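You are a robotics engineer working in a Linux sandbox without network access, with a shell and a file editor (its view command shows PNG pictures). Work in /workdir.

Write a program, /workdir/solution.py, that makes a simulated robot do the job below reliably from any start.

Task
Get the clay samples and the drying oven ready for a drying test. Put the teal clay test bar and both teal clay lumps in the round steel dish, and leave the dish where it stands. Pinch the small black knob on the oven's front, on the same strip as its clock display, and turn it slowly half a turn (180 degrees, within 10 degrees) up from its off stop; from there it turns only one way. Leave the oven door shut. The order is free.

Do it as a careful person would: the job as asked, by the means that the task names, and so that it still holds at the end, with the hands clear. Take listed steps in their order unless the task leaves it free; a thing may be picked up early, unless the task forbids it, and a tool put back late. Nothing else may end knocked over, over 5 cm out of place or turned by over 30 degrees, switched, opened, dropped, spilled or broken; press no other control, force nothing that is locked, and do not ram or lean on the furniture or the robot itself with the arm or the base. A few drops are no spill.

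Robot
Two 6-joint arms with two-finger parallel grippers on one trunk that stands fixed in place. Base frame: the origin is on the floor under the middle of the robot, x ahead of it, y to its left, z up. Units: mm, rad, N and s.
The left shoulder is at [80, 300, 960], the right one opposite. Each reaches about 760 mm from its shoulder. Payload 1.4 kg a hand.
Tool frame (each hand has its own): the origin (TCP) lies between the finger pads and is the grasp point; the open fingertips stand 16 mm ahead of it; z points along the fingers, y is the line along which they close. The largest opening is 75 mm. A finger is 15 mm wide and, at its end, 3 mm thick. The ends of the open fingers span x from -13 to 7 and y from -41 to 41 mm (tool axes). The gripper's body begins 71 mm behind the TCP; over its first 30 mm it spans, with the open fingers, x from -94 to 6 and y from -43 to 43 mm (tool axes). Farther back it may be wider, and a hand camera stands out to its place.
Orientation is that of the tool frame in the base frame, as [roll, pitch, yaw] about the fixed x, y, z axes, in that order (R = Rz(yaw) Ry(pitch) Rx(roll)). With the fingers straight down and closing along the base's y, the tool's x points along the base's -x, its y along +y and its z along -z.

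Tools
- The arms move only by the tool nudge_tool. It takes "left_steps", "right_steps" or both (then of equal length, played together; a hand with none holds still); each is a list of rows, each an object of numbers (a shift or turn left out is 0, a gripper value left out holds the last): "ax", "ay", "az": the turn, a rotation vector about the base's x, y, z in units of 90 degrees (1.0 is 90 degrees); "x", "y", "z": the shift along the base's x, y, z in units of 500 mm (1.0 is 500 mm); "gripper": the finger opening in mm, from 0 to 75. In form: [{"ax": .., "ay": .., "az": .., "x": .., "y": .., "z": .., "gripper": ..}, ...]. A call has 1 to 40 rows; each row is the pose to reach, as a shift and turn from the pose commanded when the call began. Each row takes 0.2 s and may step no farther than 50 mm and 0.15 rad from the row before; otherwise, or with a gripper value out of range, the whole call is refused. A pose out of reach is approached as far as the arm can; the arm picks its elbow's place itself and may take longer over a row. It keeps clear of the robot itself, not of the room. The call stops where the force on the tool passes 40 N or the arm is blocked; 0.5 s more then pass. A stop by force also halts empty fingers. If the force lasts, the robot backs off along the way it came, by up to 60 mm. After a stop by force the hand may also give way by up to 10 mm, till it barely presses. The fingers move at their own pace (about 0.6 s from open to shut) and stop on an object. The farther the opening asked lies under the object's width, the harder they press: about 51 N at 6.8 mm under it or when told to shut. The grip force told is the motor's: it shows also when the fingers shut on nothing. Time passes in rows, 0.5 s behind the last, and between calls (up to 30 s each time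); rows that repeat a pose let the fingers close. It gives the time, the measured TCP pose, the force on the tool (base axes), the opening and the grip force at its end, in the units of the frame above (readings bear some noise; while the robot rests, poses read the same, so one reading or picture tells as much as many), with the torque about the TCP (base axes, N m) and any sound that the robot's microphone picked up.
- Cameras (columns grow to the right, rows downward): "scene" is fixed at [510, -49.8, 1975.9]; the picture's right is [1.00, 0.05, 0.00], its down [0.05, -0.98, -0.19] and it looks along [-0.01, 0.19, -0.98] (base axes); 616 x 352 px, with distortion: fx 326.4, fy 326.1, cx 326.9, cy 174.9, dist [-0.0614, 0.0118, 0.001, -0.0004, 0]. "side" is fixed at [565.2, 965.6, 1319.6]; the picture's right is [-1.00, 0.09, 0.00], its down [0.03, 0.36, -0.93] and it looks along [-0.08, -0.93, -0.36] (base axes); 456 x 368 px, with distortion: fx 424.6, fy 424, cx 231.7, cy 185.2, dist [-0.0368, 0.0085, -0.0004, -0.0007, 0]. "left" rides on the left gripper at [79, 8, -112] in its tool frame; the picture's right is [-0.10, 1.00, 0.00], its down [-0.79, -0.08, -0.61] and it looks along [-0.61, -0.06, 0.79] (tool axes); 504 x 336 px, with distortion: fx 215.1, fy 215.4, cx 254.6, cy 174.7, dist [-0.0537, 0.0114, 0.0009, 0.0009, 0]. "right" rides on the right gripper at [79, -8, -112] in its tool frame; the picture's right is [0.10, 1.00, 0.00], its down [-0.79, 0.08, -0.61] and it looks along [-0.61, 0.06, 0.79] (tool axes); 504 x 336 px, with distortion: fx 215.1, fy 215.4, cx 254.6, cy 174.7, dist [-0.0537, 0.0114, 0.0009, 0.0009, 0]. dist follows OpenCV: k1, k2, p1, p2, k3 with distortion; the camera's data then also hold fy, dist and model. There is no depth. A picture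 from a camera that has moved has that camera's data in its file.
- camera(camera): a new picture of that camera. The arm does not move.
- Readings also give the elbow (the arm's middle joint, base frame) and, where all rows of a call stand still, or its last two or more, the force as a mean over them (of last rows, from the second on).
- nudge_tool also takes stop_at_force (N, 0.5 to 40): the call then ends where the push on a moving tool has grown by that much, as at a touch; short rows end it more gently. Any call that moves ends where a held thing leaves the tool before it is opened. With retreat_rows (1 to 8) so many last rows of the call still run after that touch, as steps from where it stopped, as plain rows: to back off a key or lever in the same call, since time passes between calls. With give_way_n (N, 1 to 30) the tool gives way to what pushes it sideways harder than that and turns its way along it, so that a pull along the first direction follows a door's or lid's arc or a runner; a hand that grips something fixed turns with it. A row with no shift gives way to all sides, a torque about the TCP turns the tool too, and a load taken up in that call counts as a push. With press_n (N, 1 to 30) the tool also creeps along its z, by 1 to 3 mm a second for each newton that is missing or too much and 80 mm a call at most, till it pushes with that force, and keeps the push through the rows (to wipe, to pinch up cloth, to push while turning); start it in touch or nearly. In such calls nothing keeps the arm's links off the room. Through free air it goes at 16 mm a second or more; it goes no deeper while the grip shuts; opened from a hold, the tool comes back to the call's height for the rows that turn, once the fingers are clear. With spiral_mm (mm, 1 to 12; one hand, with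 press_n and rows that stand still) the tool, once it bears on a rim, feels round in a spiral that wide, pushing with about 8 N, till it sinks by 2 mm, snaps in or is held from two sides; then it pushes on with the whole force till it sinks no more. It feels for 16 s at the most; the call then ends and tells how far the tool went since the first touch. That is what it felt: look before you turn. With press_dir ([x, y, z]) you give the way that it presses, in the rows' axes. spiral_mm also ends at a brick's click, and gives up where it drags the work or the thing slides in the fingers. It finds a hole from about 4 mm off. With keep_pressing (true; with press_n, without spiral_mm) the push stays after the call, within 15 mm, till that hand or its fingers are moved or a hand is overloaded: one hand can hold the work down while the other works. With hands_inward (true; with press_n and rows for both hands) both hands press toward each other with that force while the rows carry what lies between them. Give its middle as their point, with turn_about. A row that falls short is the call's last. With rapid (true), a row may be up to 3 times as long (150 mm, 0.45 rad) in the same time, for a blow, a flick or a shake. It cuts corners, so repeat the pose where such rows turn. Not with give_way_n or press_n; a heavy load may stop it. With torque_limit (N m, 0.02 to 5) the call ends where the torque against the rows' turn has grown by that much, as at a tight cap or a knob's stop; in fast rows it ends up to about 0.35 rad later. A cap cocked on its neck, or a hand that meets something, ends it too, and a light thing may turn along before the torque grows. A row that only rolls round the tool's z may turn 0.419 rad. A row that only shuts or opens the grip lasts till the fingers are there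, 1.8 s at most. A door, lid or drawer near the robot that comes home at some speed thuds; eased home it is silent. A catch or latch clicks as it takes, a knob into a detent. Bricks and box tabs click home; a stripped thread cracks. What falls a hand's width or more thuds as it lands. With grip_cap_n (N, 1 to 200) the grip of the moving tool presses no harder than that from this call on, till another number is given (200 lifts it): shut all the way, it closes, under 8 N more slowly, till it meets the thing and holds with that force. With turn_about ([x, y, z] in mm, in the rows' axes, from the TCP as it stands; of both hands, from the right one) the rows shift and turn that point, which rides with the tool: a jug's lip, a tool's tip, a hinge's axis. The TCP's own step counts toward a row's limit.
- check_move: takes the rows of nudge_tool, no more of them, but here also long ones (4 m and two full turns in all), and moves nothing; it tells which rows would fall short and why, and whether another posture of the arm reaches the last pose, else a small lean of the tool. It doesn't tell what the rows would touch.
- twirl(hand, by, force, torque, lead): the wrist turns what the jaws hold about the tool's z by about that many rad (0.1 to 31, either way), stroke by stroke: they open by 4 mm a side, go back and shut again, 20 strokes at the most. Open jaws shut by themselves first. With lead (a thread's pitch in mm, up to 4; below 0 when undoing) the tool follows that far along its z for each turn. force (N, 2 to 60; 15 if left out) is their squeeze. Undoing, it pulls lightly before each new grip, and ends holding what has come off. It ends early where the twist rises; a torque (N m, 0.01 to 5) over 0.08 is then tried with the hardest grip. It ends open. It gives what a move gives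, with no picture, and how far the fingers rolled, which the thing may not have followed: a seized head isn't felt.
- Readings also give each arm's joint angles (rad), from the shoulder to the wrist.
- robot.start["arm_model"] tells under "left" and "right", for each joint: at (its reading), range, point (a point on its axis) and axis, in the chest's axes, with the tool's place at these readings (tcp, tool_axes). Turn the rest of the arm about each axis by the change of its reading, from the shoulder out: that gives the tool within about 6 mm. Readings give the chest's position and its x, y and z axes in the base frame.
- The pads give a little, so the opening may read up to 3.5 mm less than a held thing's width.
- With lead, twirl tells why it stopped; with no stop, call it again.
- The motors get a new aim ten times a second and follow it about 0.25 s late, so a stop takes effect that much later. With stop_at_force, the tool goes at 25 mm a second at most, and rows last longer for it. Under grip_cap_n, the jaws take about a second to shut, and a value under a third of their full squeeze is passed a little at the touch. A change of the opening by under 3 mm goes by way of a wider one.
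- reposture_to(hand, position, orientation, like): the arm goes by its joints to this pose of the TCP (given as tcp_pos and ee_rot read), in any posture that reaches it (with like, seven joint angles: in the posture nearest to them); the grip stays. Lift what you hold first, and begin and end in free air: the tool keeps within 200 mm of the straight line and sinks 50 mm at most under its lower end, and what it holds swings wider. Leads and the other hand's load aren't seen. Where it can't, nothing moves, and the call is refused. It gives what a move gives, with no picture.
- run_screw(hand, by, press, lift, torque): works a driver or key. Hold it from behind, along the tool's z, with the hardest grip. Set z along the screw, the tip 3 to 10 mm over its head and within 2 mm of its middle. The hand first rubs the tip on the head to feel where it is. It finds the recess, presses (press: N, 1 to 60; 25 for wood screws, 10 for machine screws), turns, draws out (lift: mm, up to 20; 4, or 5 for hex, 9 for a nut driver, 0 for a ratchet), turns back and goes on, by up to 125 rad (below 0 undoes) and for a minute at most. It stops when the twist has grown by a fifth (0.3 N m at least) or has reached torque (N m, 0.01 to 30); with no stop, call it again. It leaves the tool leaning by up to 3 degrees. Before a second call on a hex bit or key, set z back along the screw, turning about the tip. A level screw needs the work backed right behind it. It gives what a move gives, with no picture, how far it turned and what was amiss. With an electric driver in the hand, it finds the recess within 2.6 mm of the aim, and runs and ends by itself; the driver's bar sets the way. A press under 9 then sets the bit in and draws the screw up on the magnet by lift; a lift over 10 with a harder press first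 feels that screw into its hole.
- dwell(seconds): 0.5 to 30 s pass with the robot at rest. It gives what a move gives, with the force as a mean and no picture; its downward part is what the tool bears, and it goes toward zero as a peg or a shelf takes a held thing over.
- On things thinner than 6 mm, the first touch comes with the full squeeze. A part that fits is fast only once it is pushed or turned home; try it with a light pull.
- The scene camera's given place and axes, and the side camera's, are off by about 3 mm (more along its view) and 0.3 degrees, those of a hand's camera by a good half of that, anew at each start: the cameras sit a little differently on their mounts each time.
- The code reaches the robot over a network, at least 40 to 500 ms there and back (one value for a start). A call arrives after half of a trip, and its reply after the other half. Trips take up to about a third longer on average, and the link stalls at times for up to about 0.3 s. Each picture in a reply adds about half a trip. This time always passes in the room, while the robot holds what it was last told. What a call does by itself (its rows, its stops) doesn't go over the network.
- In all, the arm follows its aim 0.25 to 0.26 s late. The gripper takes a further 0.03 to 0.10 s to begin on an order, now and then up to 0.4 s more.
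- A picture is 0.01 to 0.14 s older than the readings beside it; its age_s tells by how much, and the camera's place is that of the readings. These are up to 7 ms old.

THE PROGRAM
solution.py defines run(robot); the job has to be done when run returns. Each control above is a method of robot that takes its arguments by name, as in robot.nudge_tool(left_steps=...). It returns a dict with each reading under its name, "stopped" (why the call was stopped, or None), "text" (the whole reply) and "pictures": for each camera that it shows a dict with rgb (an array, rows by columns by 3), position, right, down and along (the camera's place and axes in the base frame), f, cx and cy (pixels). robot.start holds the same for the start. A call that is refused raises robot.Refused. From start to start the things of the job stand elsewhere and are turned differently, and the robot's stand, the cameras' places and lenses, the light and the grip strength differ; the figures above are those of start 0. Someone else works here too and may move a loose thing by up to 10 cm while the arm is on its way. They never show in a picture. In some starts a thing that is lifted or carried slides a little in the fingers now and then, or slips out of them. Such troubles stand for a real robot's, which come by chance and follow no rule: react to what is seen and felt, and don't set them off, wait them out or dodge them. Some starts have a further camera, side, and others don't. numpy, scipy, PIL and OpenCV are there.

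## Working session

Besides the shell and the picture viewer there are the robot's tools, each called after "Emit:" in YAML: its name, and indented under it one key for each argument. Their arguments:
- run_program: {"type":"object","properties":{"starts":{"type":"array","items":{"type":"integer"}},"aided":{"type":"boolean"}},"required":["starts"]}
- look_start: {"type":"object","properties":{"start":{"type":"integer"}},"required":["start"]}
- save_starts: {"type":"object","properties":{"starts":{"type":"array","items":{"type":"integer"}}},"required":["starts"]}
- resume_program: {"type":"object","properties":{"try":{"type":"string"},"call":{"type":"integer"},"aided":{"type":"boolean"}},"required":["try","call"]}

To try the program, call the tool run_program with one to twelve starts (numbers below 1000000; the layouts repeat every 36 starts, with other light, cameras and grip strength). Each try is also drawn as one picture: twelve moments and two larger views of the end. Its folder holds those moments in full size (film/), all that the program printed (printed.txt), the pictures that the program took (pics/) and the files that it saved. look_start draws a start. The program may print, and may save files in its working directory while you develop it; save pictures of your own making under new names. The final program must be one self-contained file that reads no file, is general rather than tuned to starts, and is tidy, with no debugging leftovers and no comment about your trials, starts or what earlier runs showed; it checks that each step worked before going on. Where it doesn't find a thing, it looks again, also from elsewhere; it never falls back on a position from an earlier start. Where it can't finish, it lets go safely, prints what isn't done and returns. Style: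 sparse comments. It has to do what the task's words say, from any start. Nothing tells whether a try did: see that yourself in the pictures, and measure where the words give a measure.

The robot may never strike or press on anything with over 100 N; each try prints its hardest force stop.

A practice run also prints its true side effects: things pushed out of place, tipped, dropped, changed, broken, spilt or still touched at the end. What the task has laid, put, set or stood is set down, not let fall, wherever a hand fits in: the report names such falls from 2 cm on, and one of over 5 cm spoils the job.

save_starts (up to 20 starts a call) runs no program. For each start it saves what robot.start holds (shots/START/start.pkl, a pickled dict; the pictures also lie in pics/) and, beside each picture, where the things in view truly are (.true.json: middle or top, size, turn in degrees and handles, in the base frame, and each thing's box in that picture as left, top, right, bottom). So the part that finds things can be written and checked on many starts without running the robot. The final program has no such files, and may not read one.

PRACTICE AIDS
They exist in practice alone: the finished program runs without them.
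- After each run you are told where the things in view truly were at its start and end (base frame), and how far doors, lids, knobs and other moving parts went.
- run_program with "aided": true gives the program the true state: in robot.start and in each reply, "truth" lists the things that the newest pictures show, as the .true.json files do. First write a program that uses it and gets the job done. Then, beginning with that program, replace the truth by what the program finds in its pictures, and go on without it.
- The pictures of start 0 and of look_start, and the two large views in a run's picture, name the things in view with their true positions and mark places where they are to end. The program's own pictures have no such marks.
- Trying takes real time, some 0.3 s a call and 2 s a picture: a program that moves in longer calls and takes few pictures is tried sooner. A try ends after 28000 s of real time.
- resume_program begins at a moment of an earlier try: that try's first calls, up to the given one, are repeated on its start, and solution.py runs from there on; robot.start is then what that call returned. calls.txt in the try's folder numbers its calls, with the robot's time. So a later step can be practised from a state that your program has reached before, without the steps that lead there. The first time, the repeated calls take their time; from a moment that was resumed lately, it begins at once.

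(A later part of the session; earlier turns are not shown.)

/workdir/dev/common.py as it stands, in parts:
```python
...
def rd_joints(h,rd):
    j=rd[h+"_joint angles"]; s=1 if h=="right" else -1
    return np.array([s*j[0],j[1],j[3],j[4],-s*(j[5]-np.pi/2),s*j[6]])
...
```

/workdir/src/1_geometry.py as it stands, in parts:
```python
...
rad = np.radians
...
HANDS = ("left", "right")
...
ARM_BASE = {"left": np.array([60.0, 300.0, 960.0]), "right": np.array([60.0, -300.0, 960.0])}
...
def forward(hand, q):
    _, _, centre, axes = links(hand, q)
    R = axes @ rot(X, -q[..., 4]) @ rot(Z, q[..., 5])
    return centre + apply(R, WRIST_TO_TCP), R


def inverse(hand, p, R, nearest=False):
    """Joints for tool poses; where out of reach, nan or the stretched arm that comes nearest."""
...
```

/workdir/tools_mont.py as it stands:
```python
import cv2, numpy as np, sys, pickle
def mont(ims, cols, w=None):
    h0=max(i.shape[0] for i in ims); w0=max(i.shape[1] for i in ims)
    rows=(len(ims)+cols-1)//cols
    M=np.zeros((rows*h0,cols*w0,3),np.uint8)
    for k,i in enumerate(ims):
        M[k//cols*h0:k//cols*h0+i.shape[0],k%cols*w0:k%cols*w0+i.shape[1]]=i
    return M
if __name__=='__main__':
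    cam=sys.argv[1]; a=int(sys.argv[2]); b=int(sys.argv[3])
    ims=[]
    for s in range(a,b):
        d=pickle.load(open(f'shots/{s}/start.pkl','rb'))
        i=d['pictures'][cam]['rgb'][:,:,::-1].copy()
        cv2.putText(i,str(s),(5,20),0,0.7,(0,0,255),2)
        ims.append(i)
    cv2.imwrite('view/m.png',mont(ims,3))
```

```bash
cd /workdir/dev && cat > t_aim.py <<'P'
from common import *
def aims(run):
    L=pickle.load(open(f'/workdir/runs/{run}/log.pkl','rb'))
    cmd={h:forward(h,rd_joints(h,L[0][2])) for h in HANDS}; out=[]
    for i,(n,kw,rd) in enumerate(L):
        if n=='reposture_to':
            h=kw['hand']; cmd[h]=np.array(kw['position']),Rotation.from_euler('xyz',kw['orientation']).as_matrix()
        if n!='nudge_tool': continue
        h='left' if 'left_steps' in kw else 'right'; r=kw[h+'_steps'][-1]
        p,R=cmd[h]; cmd[h]=p,R=p+500*np.array([r[k] for k in 'xyz']),Rotation.from_rotvec(np.pi/2*np.array([r[k] for k in('ax','ay','az')])).as_matrix()@R
        if rd['stopped']: cmd[h]=forward(h,rd_joints(h,rd))
        out.append((i,h,inverse(h,*cmd[h]),rd_joints(h,rd),len(kw[h+'_steps']),rd[h+'_finger_force'],rd))
    return out
if __name__=='__main__':
    for i,h,a,j,n,f,rd in aims(sys.argv[1]):
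        if int(sys.argv[2])<=i<=int(sys.argv[3]): print(i,h[0],n,'aim',np.degrees(a).round(1),'j',np.degrees(j).round(1),'aim-j',np.degrees(a-j).round(1))
P
python3 t_aim.py 019_start7 116 140
```

```text
116 r 17 aim [35.6 47.3 46.8 37.9  8.5 -5.6] j [35.4 47.6 46.1 38.   8.1 -4.9] aim-j [ 0.2 -0.3  0.6 -0.1  0.3 -0.7]
118 r 3 aim [36.  44.8 48.8 38.6  8.6 -6.1] j [35.9 47.1 46.6 39.8  8.1 -5.5] aim-j [ 0.1 -2.3  2.2 -1.3  0.5 -0.6]
119 r 2 aim [35.6 43.6 49.9 37.6  8.8 -6.1] j [35.8 46.1 47.5 39.3  8.2 -5.5] aim-j [-0.3 -2.5  2.4 -1.7  0.6 -0.6]
121 r 2 aim [35.3 42.9 50.8 36.5  8.9 -6.1] j [35.6 45.5 48.2 38.5  8.3 -5.5] aim-j [-0.3 -2.6  2.6 -2.   0.6 -0.6]
122 r 5 aim [35.8 48.3 51.3 32.   8.  -5.3] j [35.9 49.2 47.7 34.7  7.8 -5.2] aim-j [-0.1 -1.   3.5 -2.7  0.2 -0. ]
123 r 2 aim [35.8 50.3 49.8 31.   8.3 -5.2] j [35.9 51.2 47.4 32.9  7.9 -5.1] aim-j [-0.1 -1.   2.4 -1.8  0.4 -0.1]
124 r 2 aim [35.8 49.  49.8 33.2  8.4 -5.3] j [35.8 51.1 47.4 35.1  7.9 -5.1] aim-j [ 0.  -2.1  2.4 -1.9  0.5 -0.2]
125 r 4 aim [36.  48.4 46.8 32.1  8.6 -5.3] j [36.  50.5 45.2 33.7  8.3 -5. ] aim-j [-0.  -2.   1.6 -1.6  0.3 -0.4]
126 r 4 aim [36.  48.4 46.8 32.1  8.6 -5.3] j [36.  50.4 45.4 33.2  8.2 -5. ] aim-j [-0.  -2.   1.4 -1.1  0.4 -0.4]
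127 r 3 aim [35.5 46.3 47.3 34.2  8.6 -5.3] j [35.7 48.8 45.1 35.5  8.3 -5. ] aim-j [-0.2 -2.5  2.2 -1.4  0.3 -0.4]
128 r 18 aim [ -0.3 -35.3 135.2   9.    1.4   1.4] j [  0.3 -34.5 134.6   9.9   1.1   1.6] aim-j [-0.6 -0.8  0.6 -0.9  0.3 -0.2]
130 r 17 aim [35.7 46.9 47.  37.2  8.7 -5.9] j [35.5 47.2 45.7 38.2  8.1 -5.2] aim-j [ 0.1 -0.3  1.3 -1.   0.6 -0.6]
132 r 3 aim [35.9 44.4 49.3 38.   8.9 -6. ] j [35.7 46.7 47.2 39.2  8.4 -5.4] aim-j [ 0.2 -2.3  2.1 -1.2  0.5 -0.6]
133 r 2 aim [35.9 43.4 50.5 37.2  8.8 -6. ] j [35.8 45.5 48.1 39.   8.4 -5.4] aim-j [ 0.1 -2.1  2.4 -1.8  0.4 -0.6]
135 r 5 aim [36.  47.7 51.8 31.2  8.3 -5.3] j [35.9 47.9 50.  32.9  8.  -4.9] aim-j [ 0.1 -0.2  1.8 -1.7  0.2 -0.4]
136 r 2 aim [36.  49.  49.7 30.6  8.4 -5.5] j [36.  49.8 47.5 32.4  8.  -5.1] aim-j [ 0.1 -0.8  2.2 -1.8  0.4 -0.4]
137 r 3 aim [36.  49.1 50.4 32.4  8.6 -5.6] j [36.  49.9 48.5 33.5  8.2 -5.2] aim-j [ 0.  -0.8  2.  -1.2  0.4 -0.3]
138 r 2 aim [36.1 50.8 48.2 31.   8.5 -5.5] j [36.1 51.1 46.9 32.2  8.1 -5.2] aim-j [ 0.  -0.3  1.3 -1.2  0.4 -0.3]
139 r 2 aim [36.1 51.1 48.9 31.7  8.6 -5.4] j [36.1 51.5 47.3 32.8  8.1 -5.1] aim-j [-0.  -0.4  1.6 -1.   0.4 -0.3]
140 r 2 aim [36.1 52.4 47.4 30.4  8.5 -5.3] j [36.1 53.2 45.3 32.1  8.1 -5.1] aim-j [ 0.  -0.8  2.1 -1.7  0.4 -0.2]
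```

```bash
cd /workdir/dev && python3 t_cmd3.py 019 | cut -c1-150; python3 t_aim.py 019_start7 0 60 | grep ' r '
```

```text
019_start0 left anchor1 15 off [-1.1  0.1  0.3] rot [0.1 0.  0. ] rms [0.21 0.2  0.55 0.5  0.32 0.26] min elbow 37.0
019_start0 right anchor2 10 off [ 0.4 -1.  -0.8] rot [-0.   0.1 -0. ] rms [0.22 0.69 0.47 0.39 0.19 0.23] min elbow 55.0
019_start10 left anchor1 11 off [-1.5 -0.7 -0.5] rot [0.3 0.2 0. ] rms [0.27 0.57 0.55 0.54 0.23 0.27] min elbow 30.0
019_start10 right anchor2 14 off [-0.5 -1.2 -1.7] rot [-0.1  0.3  0.1] rms [0.19 0.76 0.49 0.41 0.27 0.24] min elbow 50.0
019_start11 left anchor1 15 off [-1.2 -0.9  0.4] rot [0.2 0.2 0. ] rms [0.29 0.6  0.57 0.49 0.43 0.3 ] min elbow 40.0
019_start11 right stop43 12 off [ 0.7 -1.1  1.5] rot [-0.1  0.   0.3] rms [0.23 0.67 0.52 0.52 0.34 0.29] min elbow 32.0
019_start12 left anchor1 7 off [-1.  -0.4 -1.7] rot [ 0.   0.3 -0. ] rms [0.24 0.51 0.48 0.41 0.33 0.33] min elbow 48.0
019_start12 right anchor2 24 off [-0.6 -0.6 -0.9] rot [-0.1  0.2 -0. ] rms [0.21 0.66 0.49 0.44 0.44 0.25] min elbow 44.0
019_start13 left anchor1 7 off [-1.5  0.1 -2.8] rot [-0.2  0.7  0.1] rms [0.21 0.61 0.5  0.35 0.34 0.3 ] min elbow 55.0
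019_start13 right anchor2 9 off [-1.2  0.4 -1.7] rot [-0.1  0.2 -0.1] rms [0.18 0.35 0.44 0.58 0.35 0.34] min elbow 44.0
019_start13 right stop52 23 off [-0.2  0.8 -6. ] rot [-0.1  0.7  0.2] rms [0.24 0.66 0.48 0.36 0.33 0.27] min elbow 39.0
019_start17 left anchor1 16 off [-2.  -0.7 -1.3] rot [-0.   0.6  0.1] rms [0.27 0.66 0.59 0.45 0.31 0.25] min elbow 29.0
019_start17 right stop25 15 off [-2.3  0.2 -3.5] rot [0.  0.8 0.2] rms [0.35 1.03 1.05 0.7  0.34 0.24] min elbow 27.0
019_start20 right anchor2 22 off [-0.2 -0.5  0.1] rot [-0.   0.1  0.1] rms [0.19 0.64 0.56 0.47 0.36 0.24] min elbow 37.0
019_start5 left anchor1 7 off [-1.2 -0.3 -1.2] rot [0.1 0.4 0.1] rms [0.2  0.63 0.59 0.56 0.25 0.36] min elbow 46.0
019_start5 right anchor2 22 off [ 0.2 -1.3  0.1] rot [ 0.1 -0.   0.1] rms [0.23 0.61 0.56 0.58 0.3  0.31] min elbow 31.0
019_start6 left anchor1 15 off [-0.8 -0.4  0.8] rot [ 0. -0. -0.] rms [0.25 0.56 0.49 0.48 0.31 0.21] min elbow 41.0
019_start6 right anchor2 14 off [ 0.5 -0.4 -0.3] rot [ 0.   0.  -0.1] rms [0.28 0.73 0.66 0.57 0.34 0.29] min elbow 42.0
019_start7 left anchor1 9 off [-1.9 -0.9  0.6] rot [0.1 0.2 0.1] rms [0.22 0.62 0.62 0.44 0.27 0.28] min elbow 55.0
019_start7 left stop75 6 off [-2.6  2.5  1.3] rot [-0.2  0.2 -0.1] rms [0.28 0.44 0.41 0.42 0.37 0.26] min elbow 40.0
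019_start7 right anchor2 20 off [-0.9  1.1 -3.6] rot [-0.1  0.7  0.3] rms [0.25 0.77 1.1  0.89 0.31 0.4 ] min elbow 40.0
019_start8 left anchor1 15 off [-1.2 -0.3 -1.6] rot [ 0.1  0.3 -0. ] rms [0.2  0.63 0.41 0.42 0.23 0.32] min elbow 37.0
019_start8 right anchor2 23 off [-0.4  0.5  0.5] rot [-0.1  0.   0.1] rms [0.25 0.75 0.69 0.44 0.44 0.27] min elbow 35.0
019_start9 left anchor1 11 off [-0.4 -1.5 -1.2] rot [0.4 0.5 0.1] rms [0.31 0.61 0.59 0.45 0.39 0.35] min elbow 32.0
019_start9 right stop24 20 off [-0.9  1.3 -5.5] rot [ 0.3  0.5 -0. ] rms [0.24 0.71 0.65 0.5  0.29 0.29] min elbow 42.0
5 r 13 aim [  0.2 -32.  132.2  14.   -0.3   0.2] j [ -0.1 -31.5 131.8  14.3  -0.    0.3] aim-j [ 0.3 -0.5  0.4 -0.3 -0.3 -0. ]
32 r 10 aim [ 8.9 23.9 73.3 48.7 -5.4  7.6] j [ 8.8 23.2 74.1 48.1 -5.2  7. ] aim-j [ 0.1  0.7 -0.7  0.5 -0.1  0.6]
34 r 7 aim [ 27.9  37.3  50.8  57.1 -14.2  25. ] j [ 27.8  36.6  51.6  56.6 -13.9  24.6] aim-j [ 0.1  0.7 -0.8  0.5 -0.3  0.4]
36 r 4 aim [ 35.   42.   52.2  50.7 -19.8  31.6] j [ 34.9  41.5  51.7  51.5 -19.5  31.2] aim-j [ 0.1  0.5  0.5 -0.8 -0.3  0.3]
38 r 2 aim [ 35.2  41.9  52.1  50.3 -20.   31.7] j [ 35.1  41.7  51.9  50.4 -19.6  31.5] aim-j [ 0.1  0.2  0.2 -0.2 -0.4  0.2]
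39 r 2 aim [ 35.3  40.6  52.2  50.9 -20.1  31.6] j [ 35.1  41.3  52.5  50.7 -19.6  31.5] aim-j [ 0.1 -0.7 -0.3  0.2 -0.5  0.1]
40 r 5 aim [ 34.   44.1  54.4  45.6 -19.   30.4] j [ 34.3  44.1  53.4  47.  -19.4  30.8] aim-j [-0.3 -0.   1.  -1.3  0.4 -0.4]
41 r 3 aim [ 33.7  45.3  54.9  44.  -18.8  30.1] j [ 33.9  44.9  54.2  44.7 -19.2  30.5] aim-j [-0.2  0.4  0.7 -0.7  0.4 -0.3]
42 r 2 aim [ 33.4  46.4  55.2  42.7 -18.6  29.8] j [ 33.5  45.8  54.5  43.2 -18.9  30.1] aim-j [-0.1  0.6  0.7 -0.5  0.3 -0.3]
43 r 3 aim [ 33.1  47.8  55.3  41.3 -18.4  29.5] j [ 33.3  46.8  55.2  41.5 -18.8  30. ] aim-j [-0.2  0.9  0.1 -0.2  0.4 -0.5]
44 r 4 aim [ 33.1  47.8  55.3  41.3 -18.4  29.5] j [ 33.3  47.1  55.2  41.6 -18.9  29.6] aim-j [-0.2  0.7  0.1 -0.3  0.5 -0.1]
45 r 4 aim [ 33.1  47.2  50.6  44.4 -18.4  29.5] j [ 33.2  47.4  51.1  45.3 -18.7  29.6] aim-j [-0.1 -0.1 -0.5 -0.9  0.3 -0.1]
47 r 11 aim [17.6 48.3 39.4 50.4 -9.  15.5] j [17.8 48.  40.3 50.8 -9.3 15.9] aim-j [-0.3  0.3 -0.9 -0.4  0.3 -0.5]
49 r 2 aim [17.1 48.4 40.6 50.6 -9.  14.9] j [17.2 48.5 41.2 51.1 -9.2 15.4] aim-j [-0.1 -0.1 -0.6 -0.6  0.2 -0.5]
50 r 3 aim [17.4 46.5 40.2 49.6 -9.  14.8] j [17.4 47.8 40.4 50.9 -9.  15.1] aim-j [-0.  -1.3 -0.2 -1.2 -0.  -0.3]
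51 r 3 aim [17.1 47.8 40.7 49.7 -9.2 15. ] j [17.2 47.9 41.2 50.7 -9.  14.9] aim-j [-0.1 -0.1 -0.5 -1.  -0.2  0.1]
52 r 3 aim [17.1 48.2 42.5 48.5 -9.3 15.5] j [17.3 48.4 43.3 49.2 -9.1 15.1] aim-j [-0.2 -0.3 -0.8 -0.7 -0.2  0.4]
53 r 3 aim [17.1 46.2 43.9 47.5 -9.4 15.7] j [17.2 47.3 45.1 47.9 -9.  15.6] aim-j [-0.1 -1.1 -1.2 -0.4 -0.4  0.1]
54 r 3 aim [17.4 47.3 46.4 45.4 -9.5 15.5] j [17.4 47.4 48.2 45.9 -9.2 15.5] aim-j [-0.1 -0.1 -1.8 -0.5 -0.4 -0. ]
55 r 3 aim [17.1 45.1 48.4 43.9 -9.6 15.3] j [17.1 46.4 49.3 44.6 -9.2 15.3] aim-j [ 0.  -1.3 -0.9 -0.7 -0.4  0. ]
56 r 3 aim [17.4 46.4 50.5 42.1 -9.6 15.4] j [17.4 46.3 52.  42.2 -9.3 15.4] aim-j [-0.   0.1 -1.5 -0.1 -0.3 -0. ]
57 r 3 aim [17.4 46.5 53.3 39.5 -9.6 15.4] j [17.3 46.5 53.5 40.3 -9.3 15.4] aim-j [ 0.   0.  -0.2 -0.7 -0.3  0. ]
58 r 4 aim [17.4 46.5 53.3 39.5 -9.6 15.4] j [17.3 46.5 53.4 40.1 -9.3 15.4] aim-j [ 0.   0.  -0.1 -0.6 -0.3  0. ]
59 r 8 aim [17.4 50.2 37.4 52.3 -9.6 15.4] j [17.3 48.5 39.9 50.6 -9.3 15.4] aim-j [ 0.   1.8 -2.5  1.7 -0.3  0. ]
60 r 16 aim [ -0.5 -34.6 134.6   9.8   1.8   1. ] j [  0.  -34.  134.3  10.1   1.2   1.5] aim-j [-0.5 -0.6  0.3 -0.3  0.6 -0.5]
```

```bash
cd /workdir/dev && cat > t_band.py <<'P'
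from t_aim import *
import os
if not os.path.exists('band.pkl'):
    D=[]
    for run in sorted(os.listdir('/workdir/runs')):
        if run[:3] in('016','019') and run!='016_start13':
            A=aims(run)
            for h in HANDS: D.append([(run,i,h,a,j,n,f,bool(rd['stopped'])) for i,hh,a,j,n,f,rd in A if hh==h])
    pickle.dump(D,open('band.pkl','wb'))
D=pickle.load(open('band.pkl','rb'))
F0=rad([0.2,0.75,0.42,0.33,0.3,0.27])
def evaluate(mode,k=1.0,lo=0.4,scale=1.0,moved=0.3):
    E=[];EL=[];C=[]
    for S in D:
        band=np.zeros(6); sag=np.zeros(6)
        for prev,cur in zip(S,S[1:]):
            _,i,h,a,j,n,f,stop=cur; a0,j0=prev[3],prev[4]
            if not np.isfinite(a).all() or not np.isfinite(a0).all(): band=np.zeros(6); continue
            reach=np.linalg.norm((forward(h,j)[0]-ARM_BASE[h])[:2]); F=F0*(1,reach/550,1,1,1,1)*scale
            da,dj=a-a0,j-j0
            if mode=='abs': band=a0-j0-sag-(f>40)*rad([0,-.55,-.15,-.6,0,0])
            if n<=3 and not stop and f<5 and abs(da).max()>1e-4 and forward(h,j)[0][2]>935:
                x=band+da; pred=x-np.clip(x,-F,F)
                if mode=='abs': pred=pred-(band-np.clip(band,-F,F))*(np.sign(da)==np.sign(band))
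                if mode=='abs': pred=np.where(np.sign(pred)==np.sign(da),pred,0)
                E.append(np.degrees(dj-pred)); EL.append(np.degrees(j[2])); C.append(np.linalg.norm(forward(h,j)[0]-forward(h,j0+pred)[0]))
            if mode=='abs':
                if n>4: sag+=0.35*np.clip(a-j-sag-np.sign(dj)*F,-.012,.012)*(abs(dj)>0.03)*(f<5)
            else:
                s=np.sign(dj)*(abs(dj)>rad(moved))
                band=np.clip(band+da-dj,np.where(s>0,lo,-k)*F,np.where(s<0,-lo,k)*F)
                if stop: band=np.zeros(6)
    E,EL,C=np.array(E),np.array(EL),np.array(C)
    print(mode,k,lo,scale,moved,len(E),'rms',E.std(0).round(2),'stretched',E[EL<50].std(0).round(2),'tcp err p50/90/99',np.percentile(C,[50,90,99]).round(1))
evaluate('abs')
for k,lo,sc,mv in((1,-1,1,.3),(1,0,1,.3),(1,.4,1,.3),(1,.8,1,.3),(1,1,1,.3),(1,.8,1,.15),(1,.8,.8,.3),(1,.8,1.2,.3),(1,.5,.8,.3),(1,.8,.6,.3)): evaluate('inc',k,lo,sc,mv)
P
python3 t_band.py
```

```text
abs 1.0 0.4 1.0 0.3 837 rms [0.1  0.25 0.48 0.47 0.19 0.15] stretched [0.09 0.4  0.72 0.59 0.15 0.12] tcp err p50/90/99 [2.  4.6 8. ]
inc 1 -1 1 0.3 837 rms [0.11 0.27 0.48 0.51 0.21 0.16] stretched [0.11 0.41 0.7  0.57 0.17 0.13] tcp err p50/90/99 [2.2 4.7 7.5]
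inc 1 0 1 0.3 837 rms [0.1  0.27 0.48 0.48 0.21 0.15] stretched [0.1  0.38 0.72 0.56 0.16 0.13] tcp err p50/90/99 [2.2 4.8 8.1]
inc 1 0.4 1 0.3 837 rms [0.1  0.27 0.5  0.47 0.2  0.15] stretched [0.1  0.38 0.75 0.57 0.16 0.14] tcp err p50/90/99 [2.3 4.9 8.3]
inc 1 0.8 1 0.3 837 rms [0.1  0.26 0.51 0.47 0.2  0.16] stretched [0.1  0.38 0.78 0.58 0.16 0.13] tcp err p50/90/99 [2.1 5.  8.5]
inc 1 1 1 0.3 837 rms [0.1  0.27 0.53 0.48 0.2  0.16] stretched [0.1  0.4  0.8  0.59 0.16 0.13] tcp err p50/90/99 [2.  5.3 8.8]
inc 1 0.8 1 0.15 837 rms [0.11 0.29 0.52 0.47 0.2  0.16] stretched [0.1  0.38 0.79 0.58 0.16 0.13] tcp err p50/90/99 [ 2.2  5.1 10.2]
inc 1 0.8 0.8 0.3 837 rms [0.1  0.3  0.51 0.47 0.21 0.16] stretched [0.1  0.42 0.77 0.58 0.17 0.14] tcp err p50/90/99 [2.1 5.  8.1]
inc 1 0.8 1.2 0.3 837 rms [0.11 0.27 0.52 0.48 0.2  0.16] stretched [0.11 0.38 0.8  0.59 0.16 0.13] tcp err p50/90/99 [ 2.3  5.4 10.3]
inc 1 0.5 0.8 0.3 837 rms [0.1  0.3  0.5  0.47 0.21 0.16] stretched [0.1  0.41 0.75 0.57 0.17 0.14] tcp err p50/90/99 [2.3 5.  8.7]
inc 1 0.8 0.6 0.3 837 rms [0.1  0.37 0.52 0.47 0.22 0.17] stretched [0.1  0.48 0.76 0.58 0.18 0.15] tcp err p50/90/99 [2.2 5.7 9.4]
```

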